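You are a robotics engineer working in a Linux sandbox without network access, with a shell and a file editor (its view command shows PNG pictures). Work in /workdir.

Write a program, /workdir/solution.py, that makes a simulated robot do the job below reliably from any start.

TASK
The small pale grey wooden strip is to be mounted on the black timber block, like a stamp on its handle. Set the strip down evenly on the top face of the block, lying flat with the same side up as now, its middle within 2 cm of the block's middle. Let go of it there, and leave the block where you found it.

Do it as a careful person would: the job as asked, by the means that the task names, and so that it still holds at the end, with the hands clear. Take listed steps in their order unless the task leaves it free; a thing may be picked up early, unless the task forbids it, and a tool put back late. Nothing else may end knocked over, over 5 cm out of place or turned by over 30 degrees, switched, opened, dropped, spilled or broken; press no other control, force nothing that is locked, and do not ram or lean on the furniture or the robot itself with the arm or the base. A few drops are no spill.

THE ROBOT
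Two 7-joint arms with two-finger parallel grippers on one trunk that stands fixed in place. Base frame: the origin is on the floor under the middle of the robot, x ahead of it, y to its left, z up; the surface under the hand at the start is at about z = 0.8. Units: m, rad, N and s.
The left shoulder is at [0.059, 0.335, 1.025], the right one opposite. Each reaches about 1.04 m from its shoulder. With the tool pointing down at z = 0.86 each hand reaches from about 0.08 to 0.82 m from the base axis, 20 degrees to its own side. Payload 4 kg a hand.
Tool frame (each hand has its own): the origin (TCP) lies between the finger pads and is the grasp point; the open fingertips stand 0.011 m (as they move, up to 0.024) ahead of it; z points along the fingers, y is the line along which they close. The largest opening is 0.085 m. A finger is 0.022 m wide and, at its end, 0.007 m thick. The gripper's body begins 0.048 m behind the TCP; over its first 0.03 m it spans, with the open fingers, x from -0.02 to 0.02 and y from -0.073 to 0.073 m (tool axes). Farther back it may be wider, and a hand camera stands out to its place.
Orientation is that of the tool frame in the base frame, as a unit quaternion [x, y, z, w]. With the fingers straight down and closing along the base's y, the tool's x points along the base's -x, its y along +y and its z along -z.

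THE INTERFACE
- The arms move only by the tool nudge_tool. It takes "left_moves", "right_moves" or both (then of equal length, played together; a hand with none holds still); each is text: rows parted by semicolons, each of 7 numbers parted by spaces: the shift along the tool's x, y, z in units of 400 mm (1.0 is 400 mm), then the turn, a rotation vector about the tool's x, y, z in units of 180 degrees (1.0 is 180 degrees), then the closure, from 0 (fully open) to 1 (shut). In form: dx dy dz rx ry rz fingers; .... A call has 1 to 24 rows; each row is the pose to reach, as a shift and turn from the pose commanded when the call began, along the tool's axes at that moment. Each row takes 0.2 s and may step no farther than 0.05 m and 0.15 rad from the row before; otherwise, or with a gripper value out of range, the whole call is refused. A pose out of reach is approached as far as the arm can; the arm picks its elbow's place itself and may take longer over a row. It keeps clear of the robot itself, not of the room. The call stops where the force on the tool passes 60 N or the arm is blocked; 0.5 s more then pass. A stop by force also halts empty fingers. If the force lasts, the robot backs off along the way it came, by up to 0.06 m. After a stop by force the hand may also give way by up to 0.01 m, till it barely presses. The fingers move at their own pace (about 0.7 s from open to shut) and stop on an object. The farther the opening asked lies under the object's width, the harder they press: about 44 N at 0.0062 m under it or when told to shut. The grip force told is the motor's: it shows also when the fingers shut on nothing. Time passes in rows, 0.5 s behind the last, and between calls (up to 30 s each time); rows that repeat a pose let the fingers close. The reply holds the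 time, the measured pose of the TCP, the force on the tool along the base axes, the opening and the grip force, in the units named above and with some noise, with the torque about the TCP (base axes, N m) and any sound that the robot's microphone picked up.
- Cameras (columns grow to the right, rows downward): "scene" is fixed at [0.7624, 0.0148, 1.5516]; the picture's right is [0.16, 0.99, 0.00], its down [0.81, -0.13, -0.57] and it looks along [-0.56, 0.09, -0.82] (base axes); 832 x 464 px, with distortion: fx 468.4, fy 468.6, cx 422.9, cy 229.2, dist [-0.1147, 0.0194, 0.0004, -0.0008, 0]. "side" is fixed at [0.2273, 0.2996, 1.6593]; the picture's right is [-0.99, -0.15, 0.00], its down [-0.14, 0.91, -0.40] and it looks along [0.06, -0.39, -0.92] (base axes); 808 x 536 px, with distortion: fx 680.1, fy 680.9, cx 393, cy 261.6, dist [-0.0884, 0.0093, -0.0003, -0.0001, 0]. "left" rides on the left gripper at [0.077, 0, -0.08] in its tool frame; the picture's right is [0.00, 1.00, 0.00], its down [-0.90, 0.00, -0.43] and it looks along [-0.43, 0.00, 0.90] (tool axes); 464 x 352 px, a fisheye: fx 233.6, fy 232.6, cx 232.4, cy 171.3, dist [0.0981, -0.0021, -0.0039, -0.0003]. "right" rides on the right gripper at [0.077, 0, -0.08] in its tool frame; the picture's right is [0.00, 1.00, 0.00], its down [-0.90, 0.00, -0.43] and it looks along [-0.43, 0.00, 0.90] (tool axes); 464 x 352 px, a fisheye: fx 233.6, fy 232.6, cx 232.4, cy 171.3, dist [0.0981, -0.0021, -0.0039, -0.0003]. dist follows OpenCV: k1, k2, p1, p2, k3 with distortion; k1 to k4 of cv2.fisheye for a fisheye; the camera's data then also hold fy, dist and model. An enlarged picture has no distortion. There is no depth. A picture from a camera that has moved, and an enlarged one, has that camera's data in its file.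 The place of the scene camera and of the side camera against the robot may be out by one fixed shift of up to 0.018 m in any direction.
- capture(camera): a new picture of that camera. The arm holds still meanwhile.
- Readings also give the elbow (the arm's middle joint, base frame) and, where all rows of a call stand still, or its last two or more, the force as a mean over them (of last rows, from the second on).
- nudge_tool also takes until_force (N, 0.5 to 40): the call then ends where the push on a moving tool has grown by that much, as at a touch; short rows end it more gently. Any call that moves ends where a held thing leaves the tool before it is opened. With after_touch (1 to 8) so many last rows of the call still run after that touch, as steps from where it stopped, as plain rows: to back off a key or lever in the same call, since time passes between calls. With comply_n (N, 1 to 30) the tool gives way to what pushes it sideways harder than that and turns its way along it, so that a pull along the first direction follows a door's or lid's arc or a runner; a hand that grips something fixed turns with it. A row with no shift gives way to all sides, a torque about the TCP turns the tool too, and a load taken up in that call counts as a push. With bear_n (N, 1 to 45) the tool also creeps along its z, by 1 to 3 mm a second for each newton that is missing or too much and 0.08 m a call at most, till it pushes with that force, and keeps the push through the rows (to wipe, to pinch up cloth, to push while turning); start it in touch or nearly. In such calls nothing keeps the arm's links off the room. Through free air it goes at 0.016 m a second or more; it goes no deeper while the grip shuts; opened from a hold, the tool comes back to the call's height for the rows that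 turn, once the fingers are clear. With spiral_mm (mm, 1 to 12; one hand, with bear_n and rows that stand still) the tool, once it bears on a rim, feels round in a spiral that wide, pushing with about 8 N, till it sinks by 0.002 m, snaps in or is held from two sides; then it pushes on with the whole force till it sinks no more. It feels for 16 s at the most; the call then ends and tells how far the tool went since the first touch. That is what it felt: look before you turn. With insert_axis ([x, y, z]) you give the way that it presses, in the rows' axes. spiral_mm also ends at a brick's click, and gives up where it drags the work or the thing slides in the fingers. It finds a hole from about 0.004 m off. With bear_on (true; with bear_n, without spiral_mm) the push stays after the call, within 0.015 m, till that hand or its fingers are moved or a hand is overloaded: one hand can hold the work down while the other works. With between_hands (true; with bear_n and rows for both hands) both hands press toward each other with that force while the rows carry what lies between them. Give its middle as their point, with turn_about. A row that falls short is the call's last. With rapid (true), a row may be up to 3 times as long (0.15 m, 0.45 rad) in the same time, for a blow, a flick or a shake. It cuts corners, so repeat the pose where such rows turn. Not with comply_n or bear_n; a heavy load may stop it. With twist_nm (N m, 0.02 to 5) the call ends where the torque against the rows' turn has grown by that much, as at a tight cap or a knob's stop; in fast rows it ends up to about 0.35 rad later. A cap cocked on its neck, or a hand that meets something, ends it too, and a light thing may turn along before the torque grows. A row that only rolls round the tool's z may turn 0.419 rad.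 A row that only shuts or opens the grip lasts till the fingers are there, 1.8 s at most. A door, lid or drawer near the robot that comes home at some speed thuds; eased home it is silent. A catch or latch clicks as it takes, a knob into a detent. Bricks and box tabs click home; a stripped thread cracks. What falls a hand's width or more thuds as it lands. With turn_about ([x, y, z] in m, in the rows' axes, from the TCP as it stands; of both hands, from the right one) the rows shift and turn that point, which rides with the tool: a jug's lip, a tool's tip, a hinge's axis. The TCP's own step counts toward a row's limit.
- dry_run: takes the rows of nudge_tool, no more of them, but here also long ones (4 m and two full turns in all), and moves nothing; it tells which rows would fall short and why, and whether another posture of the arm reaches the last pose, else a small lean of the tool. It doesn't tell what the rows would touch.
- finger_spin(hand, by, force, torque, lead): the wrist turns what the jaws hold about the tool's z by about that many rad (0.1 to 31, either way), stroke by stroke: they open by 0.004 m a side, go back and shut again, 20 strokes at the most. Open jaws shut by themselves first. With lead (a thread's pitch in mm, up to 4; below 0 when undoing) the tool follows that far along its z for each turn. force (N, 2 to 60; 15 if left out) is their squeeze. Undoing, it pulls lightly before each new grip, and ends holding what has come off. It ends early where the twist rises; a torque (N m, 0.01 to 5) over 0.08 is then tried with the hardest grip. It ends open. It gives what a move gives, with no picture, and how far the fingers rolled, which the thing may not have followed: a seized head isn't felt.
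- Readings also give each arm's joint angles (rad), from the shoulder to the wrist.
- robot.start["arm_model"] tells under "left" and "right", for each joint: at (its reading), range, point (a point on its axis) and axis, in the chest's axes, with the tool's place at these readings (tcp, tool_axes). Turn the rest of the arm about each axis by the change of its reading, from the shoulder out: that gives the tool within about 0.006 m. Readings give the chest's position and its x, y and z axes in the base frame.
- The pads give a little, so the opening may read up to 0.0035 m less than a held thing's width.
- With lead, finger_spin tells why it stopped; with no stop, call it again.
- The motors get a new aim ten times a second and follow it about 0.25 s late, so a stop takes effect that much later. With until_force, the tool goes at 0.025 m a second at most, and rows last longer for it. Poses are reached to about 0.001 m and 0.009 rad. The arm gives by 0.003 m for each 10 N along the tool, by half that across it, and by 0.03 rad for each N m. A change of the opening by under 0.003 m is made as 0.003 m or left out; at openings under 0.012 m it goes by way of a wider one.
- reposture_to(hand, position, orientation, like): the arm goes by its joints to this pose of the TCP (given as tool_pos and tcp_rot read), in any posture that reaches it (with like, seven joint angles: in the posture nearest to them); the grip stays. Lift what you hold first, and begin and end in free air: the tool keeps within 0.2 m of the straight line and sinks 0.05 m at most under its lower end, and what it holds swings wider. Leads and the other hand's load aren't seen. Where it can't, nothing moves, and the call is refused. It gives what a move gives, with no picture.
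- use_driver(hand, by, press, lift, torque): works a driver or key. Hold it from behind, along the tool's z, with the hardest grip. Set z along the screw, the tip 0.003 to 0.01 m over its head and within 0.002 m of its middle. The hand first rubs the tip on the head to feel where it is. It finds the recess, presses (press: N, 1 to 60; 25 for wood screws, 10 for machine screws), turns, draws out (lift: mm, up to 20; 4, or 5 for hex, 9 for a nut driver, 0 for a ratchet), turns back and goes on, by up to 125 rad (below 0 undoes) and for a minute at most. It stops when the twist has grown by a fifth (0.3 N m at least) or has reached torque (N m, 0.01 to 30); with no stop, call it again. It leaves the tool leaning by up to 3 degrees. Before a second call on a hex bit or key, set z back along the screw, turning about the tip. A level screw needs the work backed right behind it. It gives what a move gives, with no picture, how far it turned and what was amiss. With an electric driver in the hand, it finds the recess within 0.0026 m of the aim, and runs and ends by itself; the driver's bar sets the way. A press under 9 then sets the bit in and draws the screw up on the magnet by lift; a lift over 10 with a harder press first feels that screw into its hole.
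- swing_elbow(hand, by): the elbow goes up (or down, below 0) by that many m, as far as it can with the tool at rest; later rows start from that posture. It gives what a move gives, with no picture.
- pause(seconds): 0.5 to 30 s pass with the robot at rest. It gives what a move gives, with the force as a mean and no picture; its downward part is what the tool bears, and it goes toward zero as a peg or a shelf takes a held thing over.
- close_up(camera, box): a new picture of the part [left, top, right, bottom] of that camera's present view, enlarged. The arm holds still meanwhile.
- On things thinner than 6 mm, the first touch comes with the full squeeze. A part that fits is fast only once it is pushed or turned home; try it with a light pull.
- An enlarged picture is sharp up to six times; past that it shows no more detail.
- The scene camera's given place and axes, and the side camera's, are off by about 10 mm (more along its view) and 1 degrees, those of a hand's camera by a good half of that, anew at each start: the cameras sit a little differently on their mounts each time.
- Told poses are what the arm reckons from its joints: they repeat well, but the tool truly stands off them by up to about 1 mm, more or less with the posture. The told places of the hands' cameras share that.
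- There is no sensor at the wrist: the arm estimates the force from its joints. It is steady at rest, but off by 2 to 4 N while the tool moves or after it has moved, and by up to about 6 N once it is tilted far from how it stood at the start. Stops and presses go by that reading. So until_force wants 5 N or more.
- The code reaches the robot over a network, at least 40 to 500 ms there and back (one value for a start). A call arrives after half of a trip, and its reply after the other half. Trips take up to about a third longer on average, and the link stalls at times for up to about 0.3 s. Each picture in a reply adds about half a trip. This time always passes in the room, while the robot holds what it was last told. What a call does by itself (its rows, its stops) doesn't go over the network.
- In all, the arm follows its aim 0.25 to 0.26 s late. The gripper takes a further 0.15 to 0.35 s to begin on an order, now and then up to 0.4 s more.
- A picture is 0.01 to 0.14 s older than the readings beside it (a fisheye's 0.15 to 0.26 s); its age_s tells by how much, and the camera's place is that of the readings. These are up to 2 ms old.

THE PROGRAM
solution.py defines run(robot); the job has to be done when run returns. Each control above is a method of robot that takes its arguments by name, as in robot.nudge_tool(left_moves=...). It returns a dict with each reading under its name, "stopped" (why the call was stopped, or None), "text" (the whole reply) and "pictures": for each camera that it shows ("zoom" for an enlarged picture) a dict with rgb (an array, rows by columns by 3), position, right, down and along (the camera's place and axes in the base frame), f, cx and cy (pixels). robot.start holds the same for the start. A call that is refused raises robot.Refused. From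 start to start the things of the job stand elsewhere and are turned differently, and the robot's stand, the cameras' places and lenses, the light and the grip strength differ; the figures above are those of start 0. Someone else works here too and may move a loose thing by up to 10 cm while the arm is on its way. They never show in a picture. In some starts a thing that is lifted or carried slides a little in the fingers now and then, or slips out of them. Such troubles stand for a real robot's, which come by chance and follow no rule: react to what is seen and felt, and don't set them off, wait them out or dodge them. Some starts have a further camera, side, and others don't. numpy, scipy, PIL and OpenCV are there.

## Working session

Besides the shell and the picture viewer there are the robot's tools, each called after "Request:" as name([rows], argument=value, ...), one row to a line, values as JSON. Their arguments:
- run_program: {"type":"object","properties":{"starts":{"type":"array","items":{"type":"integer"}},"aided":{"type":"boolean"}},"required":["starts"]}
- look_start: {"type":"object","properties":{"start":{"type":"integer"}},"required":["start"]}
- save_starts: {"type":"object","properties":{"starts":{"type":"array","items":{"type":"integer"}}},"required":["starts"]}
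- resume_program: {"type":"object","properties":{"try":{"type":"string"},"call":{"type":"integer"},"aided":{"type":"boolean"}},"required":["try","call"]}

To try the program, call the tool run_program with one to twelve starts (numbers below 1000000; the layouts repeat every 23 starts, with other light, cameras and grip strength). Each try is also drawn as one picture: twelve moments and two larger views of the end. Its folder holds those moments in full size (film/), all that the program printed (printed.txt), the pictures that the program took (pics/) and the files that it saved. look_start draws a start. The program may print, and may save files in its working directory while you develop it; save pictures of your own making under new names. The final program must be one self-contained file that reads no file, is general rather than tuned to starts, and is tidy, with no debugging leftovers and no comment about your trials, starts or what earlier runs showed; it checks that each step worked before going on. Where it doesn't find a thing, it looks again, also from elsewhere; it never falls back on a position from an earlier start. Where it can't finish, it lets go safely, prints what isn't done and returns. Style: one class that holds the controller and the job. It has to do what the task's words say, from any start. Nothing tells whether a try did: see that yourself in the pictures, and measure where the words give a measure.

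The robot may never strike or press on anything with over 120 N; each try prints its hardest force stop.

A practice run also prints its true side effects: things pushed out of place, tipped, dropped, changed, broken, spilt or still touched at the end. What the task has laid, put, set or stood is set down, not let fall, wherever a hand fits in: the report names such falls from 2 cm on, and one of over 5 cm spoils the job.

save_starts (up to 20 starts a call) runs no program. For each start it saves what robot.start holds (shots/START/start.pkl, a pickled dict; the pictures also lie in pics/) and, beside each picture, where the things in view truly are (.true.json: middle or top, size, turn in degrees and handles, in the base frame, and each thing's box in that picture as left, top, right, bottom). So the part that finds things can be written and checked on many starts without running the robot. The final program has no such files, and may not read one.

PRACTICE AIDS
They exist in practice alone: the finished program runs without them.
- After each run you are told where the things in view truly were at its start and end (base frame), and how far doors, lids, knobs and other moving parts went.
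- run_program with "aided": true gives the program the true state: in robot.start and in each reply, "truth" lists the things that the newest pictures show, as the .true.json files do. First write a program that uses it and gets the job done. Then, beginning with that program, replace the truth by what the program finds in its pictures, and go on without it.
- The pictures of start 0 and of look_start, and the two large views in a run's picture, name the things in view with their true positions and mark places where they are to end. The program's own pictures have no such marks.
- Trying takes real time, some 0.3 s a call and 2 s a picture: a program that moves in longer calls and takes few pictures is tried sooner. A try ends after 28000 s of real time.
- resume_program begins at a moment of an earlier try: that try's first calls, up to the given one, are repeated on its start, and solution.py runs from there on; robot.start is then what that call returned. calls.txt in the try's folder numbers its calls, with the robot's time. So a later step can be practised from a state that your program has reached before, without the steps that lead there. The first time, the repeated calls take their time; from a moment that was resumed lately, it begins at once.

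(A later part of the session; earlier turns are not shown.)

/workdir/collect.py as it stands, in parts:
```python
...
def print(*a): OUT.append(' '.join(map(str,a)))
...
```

```bash
cd /workdir && sed -n 1,400p main.py
```

```text
"""Set the pale wooden strip flat on the middle of the black timber block.

The left arm does the job and sees with its own hand camera; the right arm is put out of the way.
A hand pose is [x, y, z, heading, pitch, bank]: the heading is the bearing of the camera's side of
the hand, the pitch leans the wrist back from it and the bank leans it to the right of it.
A place on the bench is [x, y, yaw].
"""
import itertools

import cv2
import numpy as np
from scipy.optimize import least_squares, minimize
from scipy.spatial.transform import Rotation

BENCH = 0.8
# "sure" is the least match between outline and picture at which a thing counts as found.
STRIP = dict(name="strip", length=0.097, width=0.016, height=0.016, corner=0.008, sure=0.75)
BLOCK = dict(name="block", length=0.128, width=0.036, height=0.036, corner=0.001, sure=0.55)
BLOCK_TOP = BENCH + BLOCK["height"]
WORK_AREA = (0.46, 0.01), (0.29, 0.41)  # middle and half size

SHOULDER = np.array([0.059, 0.335, 1.025])
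UPPER_ARM, FOREARM, WRIST_TO_TCP = 0.421, 0.314, 0.31
FULL_OPENING, FINGER_TIP, FINGER_HALF_WIDTH = 0.085, 0.0235, 0.011
CAMERA_IN_TOOL = np.array([0.077, 0.0, -0.08])
# Spheres (x, y, z in the tool frame, radius) for fingers, wrist, camera and the strip's tip.
HAND = np.array([
    (0, 0.016, 0.01, 0.014), (0, -0.016, 0.01, 0.014), (0, 0.03, -0.028, 0.018),
    (0, -0.03, -0.028, 0.018), (0, 0.05, -0.07, 0.018), (0, -0.05, -0.07, 0.018),
    (0, 0, -0.11, 0.04), (0, 0, -0.18, 0.04), (0, 0, -0.25, 0.05), (0, 0, -0.31, 0.08),
    (0.085, 0, -0.095, 0.025), (0.06, 0.03, -0.15, 0.022), (0.06, -0.03, -0.15, 0.022),
    (-0.045, 0, -0.085, 0.028), (0.035, 0, 0.038, 0.002)])

UP = np.array([0.0, 0.0, 1.0, 0.0, 0.0, 0.0])
PITCHES = np.radians(np.arange(-10, 41, 5))
OPENING = 0.034
HOLD_DEPTH = 0.018  # of the held strip's middle under the TCP
TIPPING_BANK = np.radians(53)  # a square bar on its edge topples from 45 degrees on
# Three overviews from high above the open part of the bench; the second one faces the frame.
OVERVIEWS = np.array([[0.40, 0.12, 1.06, -2.80, 0.0, 0.0],
                      [0.50, 0.06, 1.08, -1.57, 0.61, 0.0],
                      [0.42, 0.10, 1.06, -0.26, 0.26, 0.0]])
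# A pose in free air, and joint angles for it that are far from their ends.
HOME = np.array([0.48, 0.28, 1.08, -2.80, 0.0, 0.0])
HOME_POSTURE = [0.13, 0.3, 0.0, 1.4, 0.0, 1.45, 2.67]


class StripMounter:
    """Controller and job. A step that can't be done raises RuntimeError."""

    def __init__(self, robot):
        self.robot = robot
        self.reply = robot.start
        self.opening = {"left": FULL_OPENING, "right": FULL_OPENING}
        self.pose = {}
        for hand in self.opening:
            self.read_pose(hand, -np.pi * np.sign(robot.start[hand + "_joint angles"][6]))
        self.mount = np.zeros(6)  # shift and turn of the camera against its told pose
        self.frame = None  # foot of the tall frame; it fills all greater x and smaller y
        self.overviews = []
        self.block = None
        self.block_doubted = False
        self.obstacles = None  # points beside the block at the height of the mounted strip
        self.top_grain = None  # the face of the strip that was up before it was first handled
        self.handled = False
        self.grip = None  # the hand's pitch, and the TCP's height over the strip's underside

    # ------------------------------------------------------------------ geometry

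    @staticmethod
    def ramp(value, zero, one):
        return np.clip((value - zero) / (one - zero), 0, 1)

    @staticmethod
    def blur(image, sigma):
        return cv2.GaussianBlur(image, (0, 0), sigma)

    @staticmethod
    def axes(pose):
        """Tool axes, as columns, of one or many hand poses."""
        angles = pose[..., [3, 5, 4]] * [1, 1, -1]
        return Rotation.from_euler("ZXY", angles).as_matrix() * [1, -1, -1]

    @staticmethod
    def plane(middle, half, spacing, z):
        """A level grid of points."""
        counts = np.round(np.broadcast_to(half, 2) / spacing)
        x, y = np.meshgrid(*[m + spacing * np.arange(-n, n + 1) for m, n in zip(middle, counts)],
                           indexing="ij")
        return np.stack([x, y, np.full_like(x, z)], -1)

    @staticmethod
    def local(place, points):
        """How far points lie along and across a place."""
        c, s = np.cos(place[2]), np.sin(place[2])
        dx, dy = points[..., 0] - place[0], points[..., 1] - place[1]
        return c * dx + s * dy, c * dy - s * dx

    def outside(self, thing, place, points):
        """Signed distance of points from a thing's outline, seen from above."""
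        along, across = self.local(place, points)
        a = abs(along) - thing["length"] / 2 + thing["corner"]
        b = abs(across) - thing["width"] / 2 + thing["corner"]
        return (np.hypot(np.maximum(a, 0), np.maximum(b, 0)) + np.minimum(np.maximum(a, b), 0)
                - thing["corner"])

    def clearance(self, pose):
        """Distance of hand and wrist from the frame."""
        spheres = pose[..., None, :3] + np.einsum("...ij,kj->...ki", self.axes(pose), HAND[:, :3])
        dx, dy = self.frame[0] - spheres[..., 0], spheres[..., 1] - self.frame[1]
        distance = np.where((dx > 0) & (dy > 0), np.hypot(dx, dy), np.maximum(dx, dy))
        return (distance - HAND[:, 3]).min(-1)

    def reachable(self, pose):
        """Whether the left arm, elbow up, takes a pose within the range of its joints."""
        x, y, z = np.moveaxis(self.axes(pose), -1, 0)
        wrist = pose[..., :3] - WRIST_TO_TCP * z - SHOULDER
        span = np.linalg.norm(wrist, axis=-1, keepdims=True)
        out = wrist / span
        up = np.array([0, 0, 1.0]) - out * out[..., 2:]
        up /= np.linalg.norm(up, axis=-1, keepdims=True)
        foot = (UPPER_ARM ** 2 - FOREARM ** 2 + span ** 2) / (2 * span)
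        elbow = foot * out + np.sqrt(np.maximum(UPPER_ARM ** 2 - foot ** 2, 0)) * up
        forearm = (wrist - elbow) / FOREARM
        bend = np.arccos(np.clip((forearm * z).sum(-1), -1, 1))
        roll = np.arctan2(-(forearm * y).sum(-1), (forearm * x).sum(-1))
        rough_roll = np.arctan2(wrist[..., 1], wrist[..., 0]) - pose[..., 3]
        roll += 2 * np.pi * np.round((rough_roll - roll) / (2 * np.pi))
        span = span[..., 0]
        return (span > 0.26) & (span < 0.712) & (bend > 0.3) & (bend < 1.9) & (abs(roll) < 3.0)

    # ------------------------------------------------------------------ moving

    def tool(self, hand="left"):
        return (np.array(self.reply[hand + "_tool_pos"]),
                Rotation.from_quat(self.reply[hand + "_tcp_rot"]).as_matrix())

    def read_pose(self, hand, near_heading):
        position, axes = self.tool(hand)
        heading, bank, dip = Rotation.from_matrix(axes * [1, -1, -1]).as_euler("ZXY")
        heading += 2 * np.pi * np.round((near_heading - heading) / (2 * np.pi))
        self.pose[hand] = np.r_[position, heading, -dip, bank]

    @staticmethod
    def line(corners, step):
        """Poses along straight lines, one for each row of a move."""
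        poses = []
        for a, b in zip(corners, corners[1:]):
            count = max(np.linalg.norm((b - a)[:3]) / step, np.linalg.norm((b - a)[3:]) / 0.12, 1)
            poses.extend(np.linspace(a, b, int(np.ceil(count)) + 1)[1:])
        return np.array(poses)

    def move(self, *corners, hand="left", step=0.03, settle=2, **guard):
        """Go through poses in straight lines; tell whether the move was stopped."""
        poses = list(self.line([self.pose[hand], *corners], step))
        poses += poses[-1:] * settle
        closure = 1 - self.opening[hand] / FULL_OPENING
        while poses:
            part, poses = poses[:18], poses[18:]
            position, axes = self.tool(hand)
            rows = [np.r_[(pose[:3] - position) @ axes / 0.4,
                          Rotation.from_matrix(axes.T @ self.axes(pose)).as_rotvec() / np.pi]
                    for pose in part]
            first = max(np.linalg.norm(rows[0][:3]) * 0.4 / 0.045,
                        np.linalg.norm(rows[0][3:]) * np.pi / 0.14)
            rows[:0] = [rows[0] * k / np.ceil(first) for k in range(1, int(np.ceil(first)))]
            text = "; ".join(" ".join(f"{v:.5f}" for v in (*row, closure)) for row in rows)
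            self.reply = self.robot.nudge_tool(**{hand + "_moves": text}, **guard)
            self.read_pose(hand, part[-1][3])
            if self.reply["stopped"]:
                return True
        return False

    def arrived(self, goal):
        miss = self.pose["left"] - goal
        return np.linalg.norm(miss[:3]) < 0.006 and np.linalg.norm(miss[3:]) < 0.06

    def route(self, start, goal):
        """Corners of a way that stays in reach and turns the hand well away from the frame."""
        def inward(pose, distance):
            direction = SHOULDER[:2] - pose[:2]
            return pose + np.r_[direction / np.linalg.norm(direction) * distance, 0, 0, 0, 0]

        wanted = min(0.04, self.clearance(start), self.clearance(goal)) - 0.003
        ways = []
        for first, last in itertools.product((0, 0.05, 0.1, 0.2, -0.08), repeat=2):
            corners = [inward(start, first), inward(goal, last), goal]
            poses = self.line([start, *corners], 0.02)
            lack = max(wanted - self.clearance(poses).min(), 0)
            cost = abs(first) + abs(last) + 200 * lack + 0.2 * (~self.reachable(poses)).sum()
            ways.append((cost, lack, corners))
        _, lack, corners = min(ways, key=lambda way: way[0])
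        if lack > 0.008:
            raise RuntimeError("there is no way past the frame")
        return corners

    def travel(self, goal):
        """Go to a pose by a clear way; the way ends early where the strip slips out."""
        laden = self.holding()
        for attempt in range(3):
            if attempt == 2:
                self.unwind()
            stopped = self.move(*self.route(self.pose["left"], goal), step=0.025)
            if self.arrived(goal) or self.holding() != laden:
                return
            if stopped or np.linalg.norm(self.reply["left_contact_force"]) > 12:
                raise RuntimeError("the arm was stopped on its way")
        raise RuntimeError("the arm fell short of its goal")

    def unwind(self):
        """Give the left arm its usual posture, far from the frame, where it may swing freely."""
        self.rise()
        self.move(np.r_[HOME[:3], self.pose["left"][3:]])
        if self.pose["left"][1] < HOME[1] - 0.1:
            raise RuntimeError("the arm is stuck")
        self.reply = self.robot.reposture_to(
            hand="left", position=HOME[:3].tolist(), like=HOME_POSTURE,
            orientation=Rotation.from_matrix(self.axes(HOME)).as_quat().tolist())
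        self.read_pose("left", HOME[3])

    def rise(self, height=0.05):
        self.move(self.pose["left"] + height * UP, step=0.015)

    def set_opening(self, opening):
        self.opening["left"] = opening
        self.move(self.pose["left"], settle=0)

    def holding(self):
        return self.opening["left"] == 0 and abs(self.reply["left_finger_gap"] - 0.015) < 0.005

    def park_right_arm(self):
        """Ease the right hand off the frame, draw it back past it, then put it out to the side."""
        self.opening["right"] = 0.02
        for _ in range(3):
            x, y, z, heading = self.pose["right"][:4]
            y += 0.04 if y > -0.3 else -0.04
            turn = 0.9 if heading < 0 else 0.0
            if not self.move(np.array([x, y, z, heading, 0, 0]), hand="right", step=0.012):
                if not self.move(np.array([0.24, y, 1.08, heading, 0, 0]),
                                 np.array([0.22, min(y, -0.4), 1.08, heading - turn, 0, 0]),
                                 hand="right"):
                    return
        raise RuntimeError("the right arm could not be put aside")

    # ------------------------------------------------------------------ the hand camera

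    def capture(self):
        """A picture with its mask and its tone (brightness and blueness against the bench)."""
        view = dict(self.robot.capture(camera="left")["pictures"]["left"])
        view["axes"] = np.stack([view["right"], view["down"], view["along"]], 1)
        view["free"] = self.free_pixels(view)
        rgb = view["rgb"].astype(np.float32) + 2
        soft = self.blur(rgb, 1.5)
        light, blue = np.log(rgb.mean(2) + 6), np.log(soft[..., 2] / soft[..., 0])

        points = self.plane(*WORK_AREA, 0.004, BENCH)
        tone, seen = self.rectify(view, np.dstack([light, blue]), points)
        if self.frame is not None:
            seen &= points[..., 1] > self.frame[1]
        tone = tone[seen] if seen.any() else tone.reshape(-1, 2)
        level = np.percentile(tone[:, 0], 40)
        light -= level
        blue -= np.median(tone[abs(tone[:, 0] - level) < 0.25, 1])
        free = view["free"].astype(np.float32)
        shade = self.blur(np.clip(light, -0.9, 0.1) * free, 18) / (self.blur(free, 18) + 1e-3)
        view["tone"] = np.dstack([light, blue, light - np.minimum(shade, 0)])
        return view

    def free_pixels(self, view):
        """The mask of what the gripper doesn't hide."""
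        tcp, axes = self.tool()
        g = self.reply["left_finger_gap"] / 2
        tip = 0.024 - 0.013 * (2 * g / FULL_OPENING) ** 2
        pad = [(0.011, y, z) for y in (g, g + 0.008) for z in (tip, -0.02)]
        inner_link = [(0.02, g - 0.004, -0.012), (0.02, g + 0.014, -0.012),
                      (0.02, 0.002, -0.07), (0.02, 0.024, -0.07)]
        outer_link = [(0.014, g + 0.004, -0.012), (0.014, g + 0.03, -0.016),
                      (0.014, 0.072, -0.06), (0.014, 0.072, -0.085), (0.014, 0, -0.085)]
        body = [(0.04, y, z) for y in (0, 0.04) for z in (-0.054, -0.09)]
        mask = np.ones(view["rgb"].shape[:2], np.uint8)
        for part, side in itertools.product((pad, inner_link, outer_link, body), (-1, 1)):
            corners = np.array([(sign * x, side * y, z) for x, y, z in part for sign in (-1, 1)])
            pixels = np.round(self.project(view, tcp + corners @ axes.T))
            cv2.fillConvexPoly(mask, cv2.convexHull(pixels.astype(np.int32)), 0)
        return cv2.erode(mask, np.ones((7, 7), np.uint8))

    def camera(self, view, mount=None):
        mount = self.mount if mount is None else mount
        return (view["position"] + view["axes"] @ mount[:3],
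                view["axes"] @ Rotation.from_rotvec(mount[3:]).as_matrix())

    def project(self, view, points):
        """Pixels of points in the fisheye picture."""
        position, axes = self.camera(view)
        rays = (points - position) @ axes
        radius = np.hypot(rays[..., 0], rays[..., 1]) + 1e-9
        angle = np.minimum(np.arctan2(radius, rays[..., 2]), 1.5)
        scale = angle * np.polyval([*view["dist"][3::-1], 1], angle ** 2) / radius
        pixels = rays[..., :2] * scale[..., None] * [view["f"], view["fy"]]
        return (pixels + [view["cx"], view["cy"]]).astype(np.float32)

    def rectify(self, view, image, points, slant=2.0):
        """An image's values at a grid of points, and which of the points are well seen."""
        pixels = self.project(view, points)
        values = cv2.remap(image, pixels, None, cv2.INTER_LINEAR, borderMode=cv2.BORDER_REPLICATE)
        rays = self.camera(view)[0] - points
        steep = np.hypot(rays[..., 0], rays[..., 1]) < slant * rays[..., 2]
        return values, steep & (cv2.remap(view["free"], pixels, None, cv2.INTER_NEAREST) > 0)

    def match_bench(self, views, search):
        """For pairs of views, the rays (in camera axes) to the same patches of the bench."""
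        spacing, half = 0.0015, 14
        points = self.plane(*WORK_AREA, spacing, BENCH)
        maps = []
        for view in views:
            tone, seen = self.rectify(view, view["tone"], points, slant=1.25)
            grain = self.blur(tone[..., 0], 1.2) - self.blur(tone[..., 0], 5)
            whole = cv2.erode(seen.astype(np.uint8), np.ones((2 * half + 1,) * 2, np.uint8))
            maps.append((view, grain, whole))

        def vertex(left, middle, right):
            return (left - right) / (2 * (left - 2 * middle + right) - 1e-9)

        def rays(view, targets):
            position, axes = self.camera(view)
            return view, (np.array(targets) - position) @ axes

        edge = half + search
        spots = list(itertools.product(*[range(edge, n - edge, 18) for n in points.shape[:2]]))
        matches = []
        for (view_a, a, whole_a), (view_b, b, whole_b) in itertools.combinations(maps, 2):
            in_a, in_b = [], []
            for i, j in spots:
                patch = a[i - half:i + half + 1, j - half:j + half + 1]
                if not (whole_a[i, j] and whole_b[i, j]) or patch.std() > 0.12:
                    continue
                score = cv2.matchTemplate(b[i - edge:i + edge + 1, j - edge:j + edge + 1], patch,
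                                          cv2.TM_CCOEFF_NORMED)
                m, n = np.unravel_index(score.argmax(), score.shape)
                if score[m, n] > 0.55 and min(m, n) > 0 and max(m, n) < 2 * search:
                    shift = [m - search + vertex(*score[m - 1:m + 2, n]),
                             n - search + vertex(*score[m, n - 1:n + 2]), 0]
                    in_a.append(points[i, j])
                    in_b.append(points[i, j] + spacing * np.array(shift))
            if in_a:
                matches.append((rays(view_a, in_a), rays(view_b, in_b)))
        return matches

    def calibrate(self, views):
        """Find the camera mount at which the bench's grain agrees between the views."""
        def landing(view, rays, mount):
            position, axes = self.camera(view, mount)
            rays = rays @ axes.T
            return position[:2] + rays[:, :2] * (BENCH - position[2]) / rays[:, 2:]

        def misses(mount, matches):
            prior = mount * np.repeat([0.06, 0.025], 3)
            return np.concatenate([(landing(*a, mount) - landing(*b, mount)).ravel()
                                   for a, b in matches] + [prior])

        for search in (24, 5):
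            matches = self.match_bench(views, search)
            for tolerance in (0.004, 0.0007):
                self.mount = least_squares(misses, self.mount, args=(matches,), loss="cauchy",
                                           f_scale=tolerance, x_scale=0.01).x
        return (abs(misses(self.mount, matches)) < 0.001).sum() > 120

    def find_frame(self, view):
        """The corner where the bench's edge meets the frame's post, dark against the room."""
        corners = self.plane((0.5, -0.25), (0.2, 0.17), 0.003, BENCH)
        light = self.blur(view["tone"][..., 0], 0.7)

        def contrast(along, brighter):
            steps = []
            for distance in np.linspace(0.01, 0.12, 12):
                edge = corners + distance * np.array(along)
                steps.append(self.rectify(view, light, edge + brighter)[0]
                             - self.rectify(view, light, edge - brighter)[0])
            return np.minimum(steps, 0.7).mean(0)

        bench_edge = contrast((-1, 0, 0), (0, -0.004, 0))
        post = contrast((0, 0, 1), (-0.004, 0, 0))
        best = np.unravel_index((bench_edge + post).argmax(), post.shape)
        return corners[best][:2] - 0.004 if min(bench_edge[best], post[best]) > 0.15 else None

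    # ------------------------------------------------------------------ finding strip and block

    def evidence(self, view, points, thing):
        """How much each point looks like the thing, and how much that counts.

        The strip is paler than its surroundings. The block is about as dark as the brownish
        bench, but bluer; whatever is bright may lie over it.
        """
        tone, seen = self.rectify(view, view["tone"], points)
        light, blue, pale = np.moveaxis(tone, -1, 0)
        if thing is STRIP:
            return self.ramp(pale, 0.3, 0.7) * self.ramp(abs(blue - 0.03), 0.3, 0.15), 1.0 * seen
        return (self.ramp(blue, 0.02, 0.08) * self.ramp(blue, 0.35, 0.25),
                seen * self.ramp(light, 0.7, 0.45))
```

```bash
cd /workdir && sed -n 400,800p main.py
```

```text
    def candidates(self, views, thing, base, area, count):
        """The places in an area where a thing that stands at height base may be."""
        spacing = 0.002
        points = self.plane(*area, spacing, base + thing["height"])
        likes, weights = np.swapaxes([self.evidence(v, points, thing) for v in views], 0, 1)
        seen = np.minimum(weights.sum(0), 1).astype(np.float32)
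        like = ((likes * weights).sum(0) / np.maximum(weights.sum(0), 1)).astype(np.float32)

        def mean(image, zone):
            return cv2.filter2D(image, -1, np.float32(zone / zone.sum()),
                                borderType=cv2.BORDER_CONSTANT)

        stencil = self.plane((0, 0), thing["length"] / 2 + 0.025, spacing, 0)
        yaws, scores = np.radians(np.arange(0, 180, 5)), []
        for yaw in yaws:
            distance = self.outside(thing, (0, 0, yaw), stencil)
            face, ring = distance < -0.001, (distance > 0.004) & (distance < 0.018)
            scores.append(mean(like, face) / np.maximum(mean(seen, face), 0.8)
                          - mean(like - 0.3 * seen, ring))
        best, yaw = np.max(scores, 0), yaws[np.argmax(scores, 0)]
        best[points[..., 1] < self.frame[1] + 0.008] = -1
        places = []
        for _ in range(count):
            peak = np.unravel_index(best.argmax(), best.shape)
            places.append(np.r_[points[peak][:2], yaw[peak]])
            best[np.linalg.norm(points - points[peak], axis=-1) < 0.04] = -1
        return places

    def fit(self, views, thing, base, place):
        """Fit a thing's silhouette near a place.

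        Gives the place, the base, "face" (how much of the top face looks like the thing) and
        "match" (that, less how much does so just beyond its ends and sides).
        """
        top = base + thing["height"]
        points = self.plane(place[:2], thing["length"] / 2 + 0.04, 0.0015, top)
        near = self.outside(thing, place, points) < 0.035
        rays, like, weight = [], [], []
        for view in views:
            view_like, view_weight = self.evidence(view, points, thing)
            used = near & (view_weight > 0)
            eye = self.camera(view)[0]
            descent = (points[used] - eye) * thing["height"] / (eye[2] - top)
            rays.append(points[used] + np.linspace(0, 1, 5)[:, None, None] * descent)
            like.append(view_like[used])
            weight.append(view_weight[used])
        rays, like, weight = np.concatenate(rays, 1), np.concatenate(like), np.concatenate(weight)

        def cost(trial):
            # A side face may look like either the thing or the bench.
            cover = self.ramp(self.outside(thing, trial, rays), 0.0015, -0.0015)
            return weight @ (cover[0] * (1 - like) - cover.max(0) * like)

        simplex = place + np.eye(4, 3, -1) * [0.004, 0.004, 0.06]
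        place = minimize(cost, place, method="Nelder-Mead",
                         options=dict(initial_simplex=simplex, xatol=0.001, fatol=np.inf)).x

        def share(zone, unseen):
            return ((weight * zone) @ like + 10 * unseen) / (weight @ zone + 10)

        distance = self.outside(thing, place, rays)
        along, across = self.local(place, rays[0])
        ring = (distance.min(0) > 0.002) & (distance.min(0) < 0.012)
        ends = abs(across) < thing["width"] / 2
        zones = ends & (along > 0), ends & (along < 0), ~ends & (across > 0), ~ends & (across < 0)
        face = share(distance[0] < -0.001, 0)
        match = face - np.mean([share(ring & zone, 0.4) for zone in zones])
        return dict(place=place, base=base, face=face, match=match)

    def viewpoint(self, target, distance, turn):
        """A free hand pose from which the camera looks as straight down on a target as it can."""
        bearing = np.arctan2(target[1] - SHOULDER[1], target[0] - SHOULDER[0])
        heading, pitch, look = [a.ravel() for a in np.meshgrid(
            bearing + np.radians(np.arange(-150, 151, 15)), np.radians(np.arange(0, 56, 5)),
            np.radians([0, 5, 10, 15]))]
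        poses = np.c_[np.zeros((len(look), 3)), heading, pitch, 0 * pitch]
        axes = self.axes(poses)
        ray = axes[:, :, 2] * np.cos(look)[:, None] - axes[:, :, 0] * np.sin(look)[:, None]
        poses[:, :3] = target - distance * ray - axes @ CAMERA_IN_TOOL
        poses[:, 2] = np.maximum(poses[:, 2], BENCH + 0.14)
        cost = (np.linalg.norm(ray - [0, 0, -1], axis=1) + 0.4 * abs(heading - bearing - turn)
                + 0.2 * pitch + 0.5 * abs(look - 0.17))
        cost[(self.clearance(poses) < 0.04) | ~self.reachable(poses)] = np.inf
        return poses[cost.argmin()] if np.isfinite(cost.min()) else None

    def look(self, xy, z, distance, turns=(0.0,)):
        """Pictures of a spot, one for each turn of the hand that can be reached."""
        views = []
        for turn in turns:
            pose = self.viewpoint(np.r_[xy[:2], z], distance, turn)
            if pose is not None:
                self.travel(pose)
                views.append(self.capture())
        return views

    def best_fit(self, views, thing, xy):
        """The best fit around a spot; the strip may lie on the bench or on the block."""
        area = xy[:2], thing["length"] / 2 + 0.06
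        fits = [self.fit(views, thing, base, *self.candidates(views, thing, base, area, 1))
                for base in ((BENCH, BLOCK_TOP) if thing is STRIP else (BENCH,))]
        return max(fits, key=lambda fit: fit["match"])

    def searches(self, near):
        """Sets of pictures to search in; each is taken only once the ones before have failed."""
        if near is None:
            yield self.overviews
        else:
            yield self.look(near, BENCH, 0.35)
            yield self.look(near, BENCH, 0.35, (-1.2, 1.2))
        for turn in (-0.5, 0.8):
            spots = itertools.product((0.32, 0.55), (0.28, 0.08, self.frame[1] + 0.12))
            yield [view for spot in spots for view in self.look(spot, BENCH, 0.35, (turn,))]

    def locate(self, thing, near=None):
        """Search for a thing, and confirm and measure it from close by."""
        for views in filter(None, self.searches(near)):
            guesses = [self.fit(views, thing, BENCH, place)
                       for place in self.candidates(views, thing, BENCH, WORK_AREA, 5)]
            for guess in sorted(guesses, key=lambda fit: -fit["match"])[:2]:
                if guess["match"] < thing["sure"] - 0.15:
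                    break
                close = self.look(guess["place"], BENCH + thing["height"], 0.22,
                                  (0.0,) if thing is STRIP else (0.6, -0.6))
                found = self.best_fit(close, thing, guess["place"]) if close else None
                if found and found["match"] > thing["sure"]:
                    if thing is BLOCK and self.obstacles is None:
                        self.obstacles = self.bright_things(close, found["place"])
                    return found
        raise RuntimeError(f"the {thing['name']} was not found")

    def bright_things(self, views, place):
        """Points of hoses and the like that the mounted strip should keep away from."""
        points = self.plane(place[:2], 0.12, 0.002, BLOCK_TOP + 0.02)
        bright = np.ones(points.shape[:2], np.uint8)
        for view in views:
            tone, seen = self.rectify(view, view["tone"], points)
            bright &= seen & (tone[..., 0] > 0.45)
        return points[cv2.morphologyEx(bright, cv2.MORPH_OPEN, np.ones((4, 4), np.uint8)) > 0]

    def still_there(self, strip):
        """Whether the strip, seen between the fingers, lies where it was found."""
        now = self.fit([self.capture()], STRIP, strip["base"], strip["place"])
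        along, across = self.local(strip["place"], now["place"])
        turn = now["place"][2] - strip["place"][2]
        return now["face"] > 0.45 and abs(along) < 0.015 and abs(across) < 0.007 and abs(turn) < 0.15

    def grain(self, strip):
        """The pattern on the strip's upper face, along by across, from an enlarged picture."""
        view = self.capture()
        x, y, yaw = strip["place"]
        points = self.plane((0, 0), (0.043, 0.007), 0.0005, strip["base"] + STRIP["height"])
        points = points @ Rotation.from_euler("z", yaw).as_matrix().T + [x, y, 0]
        pixels = self.project(view, points)
        middle, half = pixels.mean((0, 1)), 0.6 * np.ptp(pixels, axis=(0, 1)).max()
        box = np.clip(np.r_[middle - half, middle + half], 0, view["rgb"].shape[1::-1] * 2)
        zoom = self.robot.close_up(camera="left", box=[int(v) for v in box])["pictures"]["zoom"]
        position, axes = self.camera(view)
        rays = (points - position) @ axes @ view["axes"].T
        rays = rays @ np.stack([zoom["right"], zoom["down"], zoom["along"]], 1)
        pixels = rays[..., :2] / rays[..., 2:] * zoom["f"] + [zoom["cx"], zoom["cy"]]
        light = self.blur(np.log(zoom["rgb"].mean(2, dtype=np.float32) + 8), 1.0)
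        face = cv2.remap(light, np.float32(pixels), None, cv2.INTER_LINEAR)
        return face - cv2.blur(face, (1, 21))

    def roll(self, strip):
        """By how many quarter turns about its yaw's direction the strip has rolled: -2 to 2.

        The grain runs through the wood: the underside mirrors the top, and a side is striped
        like the top's edge.
        """
        now = self.grain(strip)
        if not self.handled:
            self.top_grain = now
            return 0
        top = self.top_grain[8:-8]
        across = np.arange(2, top.shape[1] - 2)
        faces = {0: across, 2: across[::-1], 1: np.full_like(across, -2), -1: np.ones_like(across)}
        return max((cv2.matchTemplate(now[::sense, ::sense].copy(), top[:, columns].copy(),
                                      cv2.TM_CCOEFF_NORMED).max(), sense * turns)
                   for turns, columns in faces.items() for sense in (1, -1))[1]

    # ------------------------------------------------------------------ planning

    def holds(self, place, base, turns, shifts=(0.0,), obstacles=()):
        """For each pitch, the best pose that holds the strip on a place, and the pose's cost.

        A turn sets the hand askew to the place; a shift moves it along its heading.
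        """
        turn, shift, half_turns = [a.ravel() for a in np.meshgrid(turns, shifts, (-2, -1, 0, 1))]
        heading = place[2] % np.pi + turn + np.pi * half_turns
        forward = np.c_[np.cos(heading), np.sin(heading)]
        middle = place[:2] + shift[:, None] * forward
        cost = abs(turn) + 15 * abs(shift) + 0.02 * abs(heading + 0.8)
        if len(obstacles):
            room = np.array([self.outside(STRIP, (*xy, yaw), obstacles).min()
                             for xy, yaw in zip(middle, heading)])
            cost += 80 * np.clip(0.007 - room, 0, 0.01)
        best = []
        for pitch in PITCHES:
            z = base + 0.0035 + FINGER_TIP * np.cos(pitch) + FINGER_HALF_WIDTH * abs(np.sin(pitch))
            poses = np.c_[middle - forward * HOLD_DEPTH * np.sin(pitch), np.full_like(heading, z),
                          heading, np.full_like(heading, pitch), 0 * heading]
            room = self.clearance(poses)
            total = cost + 100 * np.maximum(0.02 - room, 0)
            reached = self.reachable(poses) & self.reachable(poses + 0.07 * UP)
            total[(room < 0.008) | ~reached] = np.inf
            best.append((poses[total.argmin()], total.min()))
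        return np.array([pose for pose, _ in best]), np.array([cost for _, cost in best])

    def plan_grasp(self, strip, release_costs=0.0):
        """The pose in which to take the strip, and the index of its pitch."""
        poses, costs = self.holds(strip["place"], strip["base"], (0.0,))
        costs += release_costs + np.maximum(0.4 * PITCHES, -2 * PITCHES)
        if not np.isfinite(costs.min()):
            raise RuntimeError("the hand does not fit in at the strip or at the block")
        return poses[costs.argmin()], costs.argmin()

    def resting_pose(self, bank):
        """The nearest pose that stands the held strip on the open bench, well off the block."""
        z = BENCH + self.grip["height"] * np.cos(bank) + STRIP["width"] / 2 * abs(np.sin(bank))
        poses = np.array([[self.frame[0] - 0.11, y, z, heading, self.grip["pitch"], bank]
                          for y in self.frame[1] + np.arange(0.15, 0.56, 0.05)
                          for heading in (0, -np.pi, np.pi)])
        cost = abs(poses - self.pose["left"]) @ [1, 1, 0, 0.2, 0, 0]
        cost += 100 * np.maximum(0.14 - self.outside(BLOCK, self.block["place"], poses), 0)
        cost += 100 * np.maximum(0.04 - self.clearance(poses), 0)
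        cost += 10 * ~(self.reachable(poses) & self.reachable(poses + 0.05 * UP))
        return poses[cost.argmin()]

    # ------------------------------------------------------------------ the job

    def survey(self):
        """Take the overviews, calibrate the camera on them and find the frame."""
        self.opening["left"] = OPENING
        if abs(np.subtract(self.reply["left_joint angles"], HOME_POSTURE)[:6]).max() > 1.7:
            self.unwind()
        for offset in (0.0, 0.06, -0.06):
            order = (0, 1, 2) if self.pose["left"][3] < OVERVIEWS[1, 3] else (2, 1, 0)
            views = {}
            for index in order:
                if self.move(OVERVIEWS[index] + [offset, 0, 0, 0, 0, 0]):
                    raise RuntimeError("the arm was stopped on its way")
                views[index] = self.capture()
            self.overviews += views.values()
            if self.calibrate(self.overviews):
                self.frame = self.find_frame(views[1])
                if self.frame is not None:
                    return
        raise RuntimeError("the bench and its frame could not be made out")

    def pick_up(self, strip, grasp, opening, watch=True):
        """Take the strip by its sides and lift it; tell whether it is held."""
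        self.opening["left"] = opening
        self.travel(grasp + 0.07 * UP)
        if watch and not self.still_there(strip):
            return False
        self.move(grasp, step=0.006, until_force=8)
        if self.arrived(grasp) and (not watch or self.still_there(strip)):
            self.grip = dict(pitch=grasp[4], height=self.pose["left"][2] - strip["base"])
            self.handled = True
            self.set_opening(0.0)
            if not self.holding():
                self.set_opening(opening)
        self.rise(0.045)
        return self.holding()

    def touch_down(self, pose):
        """Lower the strip by feel; tell whether it met its support at the right height."""
        touched = self.move(pose + 0.012 * UP, step=0.006, until_force=8)
        for _ in range(2):
            touched = self.move(pose - 0.007 * UP, step=0.0015, settle=0, until_force=5)
            if self.pose["left"][2] < pose[2] + 0.0025:
                break
        return touched and self.holding() and self.pose["left"][2] < pose[2] + 0.013

    def lay_down(self, bank=0.0):
        """Leave the strip on the open bench; a banked hand tips it over by a quarter turn."""
        pose = self.resting_pose(bank)
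        self.travel(pose + 0.05 * UP)
        if self.holding():
            self.touch_down(pose)
            self.set_opening(0.021 if bank else OPENING)
            back = np.r_[-0.04 * self.axes(pose)[:, 2], 0, 0, 0]
            self.move(self.pose["left"] + back, step=0.005)
            self.rise()

    def turn_over(self, strip, roll, opening):
        """Roll a fallen strip back by one face, or bring it to where there is room for that."""
        grasp, bank = self.plan_grasp(strip)[0], 0.0
        if abs(grasp[4]) < 0.2:
            bank = -TIPPING_BANK * np.sign(roll * np.cos(grasp[3] - strip["place"][2]))
            grasp += 0.0075 * UP  # keeps the lower finger off the bench
        if self.pick_up(strip, grasp, opening):
            self.lay_down(bank)

    def draw_off(self, strip):
        """Get a strip that lies against the block away from it, by its freer end.

        Where no finger fits in beside that end, the shut fingertips slide it along the bench.
        """
        def room(points):
            return self.outside(BLOCK, self.block["place"], points)

        yaw = strip["place"][2]
        ends = strip["place"][:2] + np.outer((-0.03, 0.03), [np.cos(yaw), np.sin(yaw)])
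        xy = ends[room(ends).argmax()]
        end = dict(place=np.r_[xy, yaw], base=BENCH)
        pose = self.plan_grasp(end)[0]
        if room(xy) > 0.03:
            if self.pick_up(end, pose, OPENING, watch=False):
                self.lay_down()
            return
        self.opening["left"] = 0.0
        self.travel(pose + 0.07 * UP)
        if self.move(pose + 0.007 * UP, step=0.003, settle=0, until_force=5):
            self.handled = True
            away = (room(xy + 0.001 * np.eye(2)) - room(xy)) / 0.001
            goal = self.pose["left"] + np.r_[0.06 * away, 0, 0, 0, 0]
            if self.clearance(goal) > 0.008:
                self.move(goal, step=0.004, bear_n=5)
        self.rise()

    def transfer(self, strip, opening):
        """Move the strip on to the block; tell whether it is then seen to lie well there.

        It goes lengthwise where the frame leaves room for that, else more askew. The pitch is the
        same for taking and for setting down, so that the strip lands level.
        """
        releases, costs = self.holds(self.block["place"], BLOCK_TOP,
                                     np.radians(np.arange(-90, 90, 3)),
                                     np.arange(-2, 3) * 0.004, self.obstacles)
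        grasp, index = self.plan_grasp(strip, costs)
        if self.pick_up(strip, grasp, opening):
            self.travel(releases[index] + 0.025 * UP)
        if not self.holding():
            return False
        rests = self.touch_down(releases[index])
        if rests:
            self.set_opening(OPENING)
        self.rise()
        if self.holding():
            self.lay_down()
        self.block_doubted = not (rests and self.inspect())
        return not self.block_doubted

    def inspect(self):
        """Look at the result; tell whether the strip lies well on the middle of the block."""
        place = self.block["place"]
        views = self.look(place, BLOCK_TOP, 0.22, (0.6, -0.6))
        if not views:
            return False
        strip, block = self.best_fit(views, STRIP, place), self.fit(views, BLOCK, BENCH, place)
        along, across = self.local(block["place"], strip["place"])
        return (strip["match"] > STRIP["sure"] and strip["base"] == BLOCK_TOP
                and block["face"] > 0.55 and np.hypot(along, across) < 0.014 and abs(across) < 0.009
                and self.roll(strip) == 0)

    def mount_strip(self):
        self.park_right_arm()
        self.survey()
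        self.block = self.locate(BLOCK)
        before = None
        for attempt in range(16):
            self.opening["left"] = OPENING
            strip = self.locate(STRIP, self.pose["left"] if attempt else None)
            roll = self.roll(strip)
            if self.block_doubted:
                self.block, self.block_doubted = self.locate(BLOCK, self.block["place"]), False
            # A strip that the last attempt didn't move may leave the fingers too little room.
            stuck = before is not None and np.hypot(*(strip["place"] - before)[:2]) < 0.01
            before, opening = strip["place"], 0.026 if stuck else OPENING
            room = self.outside(BLOCK, self.block["place"], strip["place"])
            if 0 < room < (0.06 if stuck else 0.032):
                self.draw_off(strip)
            elif roll:
                self.turn_over(strip, roll, opening)
            elif self.transfer(strip, opening):
                return
        raise RuntimeError("the strip did not come to lie on the middle of the block")

    def run(self):
        try:
            self.mount_strip()
            print("The strip lies on the middle of the block.")
        except (RuntimeError, self.robot.Refused) as reason:
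            print(f"Not done, the strip is not mounted: {reason}.")
            try:
                if self.holding():
                    self.lay_down()
            except (RuntimeError, self.robot.Refused) as reason:
                print(f"The strip could not be laid down: {reason}.")


def run(robot):
    StripMounter(robot).run()
```

```bash
cd /workdir && python - <<'E'
s=open('main.py').read()
old='''        return now["face"] > 0.45 and abs(along) < 0.015 and abs(across) < 0.007 and abs(turn) < 0.15
'''
new='''        return (now["face"] > 0.45 and abs(along) < 0.015 and abs(across) < 0.007
                and abs(turn) < 0.15)
'''
assert old in s
open('main.py','w').write(s.replace(old,new))
E
awk 'length>100{print FILENAME": "FNR": "length}' main.py
python - <<'E'
import ast,re
src=open('/workdir/main.py').read()
t=ast.parse(src)
names=[]
for n in t.body:
    if isinstance(n,ast.Assign):
        for tg in n.targets:
            for x in ast.walk(tg):
                if isinstance(x,ast.Name): names.append(x.id)
    if isinstance(n,ast.ClassDef):
        names+= [f.name for f in n.body if isinstance(f,ast.FunctionDef)]
for n in names:
    c=len(re.findall(r'\b'+n+r'\b',src))
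    if c<2: print('unused',n)
for a in set(re.findall(r'self\.(\w+)',src)):
    if len(re.findall(r'self\.'+a+r'\b',src))<2 and a not in names: print('attr once',a)
E
python -m pyflakes main.py 2>/dev/null; cp main.py main_v4.py; cp main.py solution.py; grep -n "open(\|import\|print(" solution.py
```

```text
unused __init__
8:import itertools
10:import cv2
11:import numpy as np
12:from scipy.optimize import least_squares, minimize
13:from scipy.spatial.transform import Rotation
785:            print("The strip lies on the middle of the block.")
787:            print(f"Not done, the strip is not mounted: {reason}.")
792:                print(f"The strip could not be laid down: {reason}.")
```

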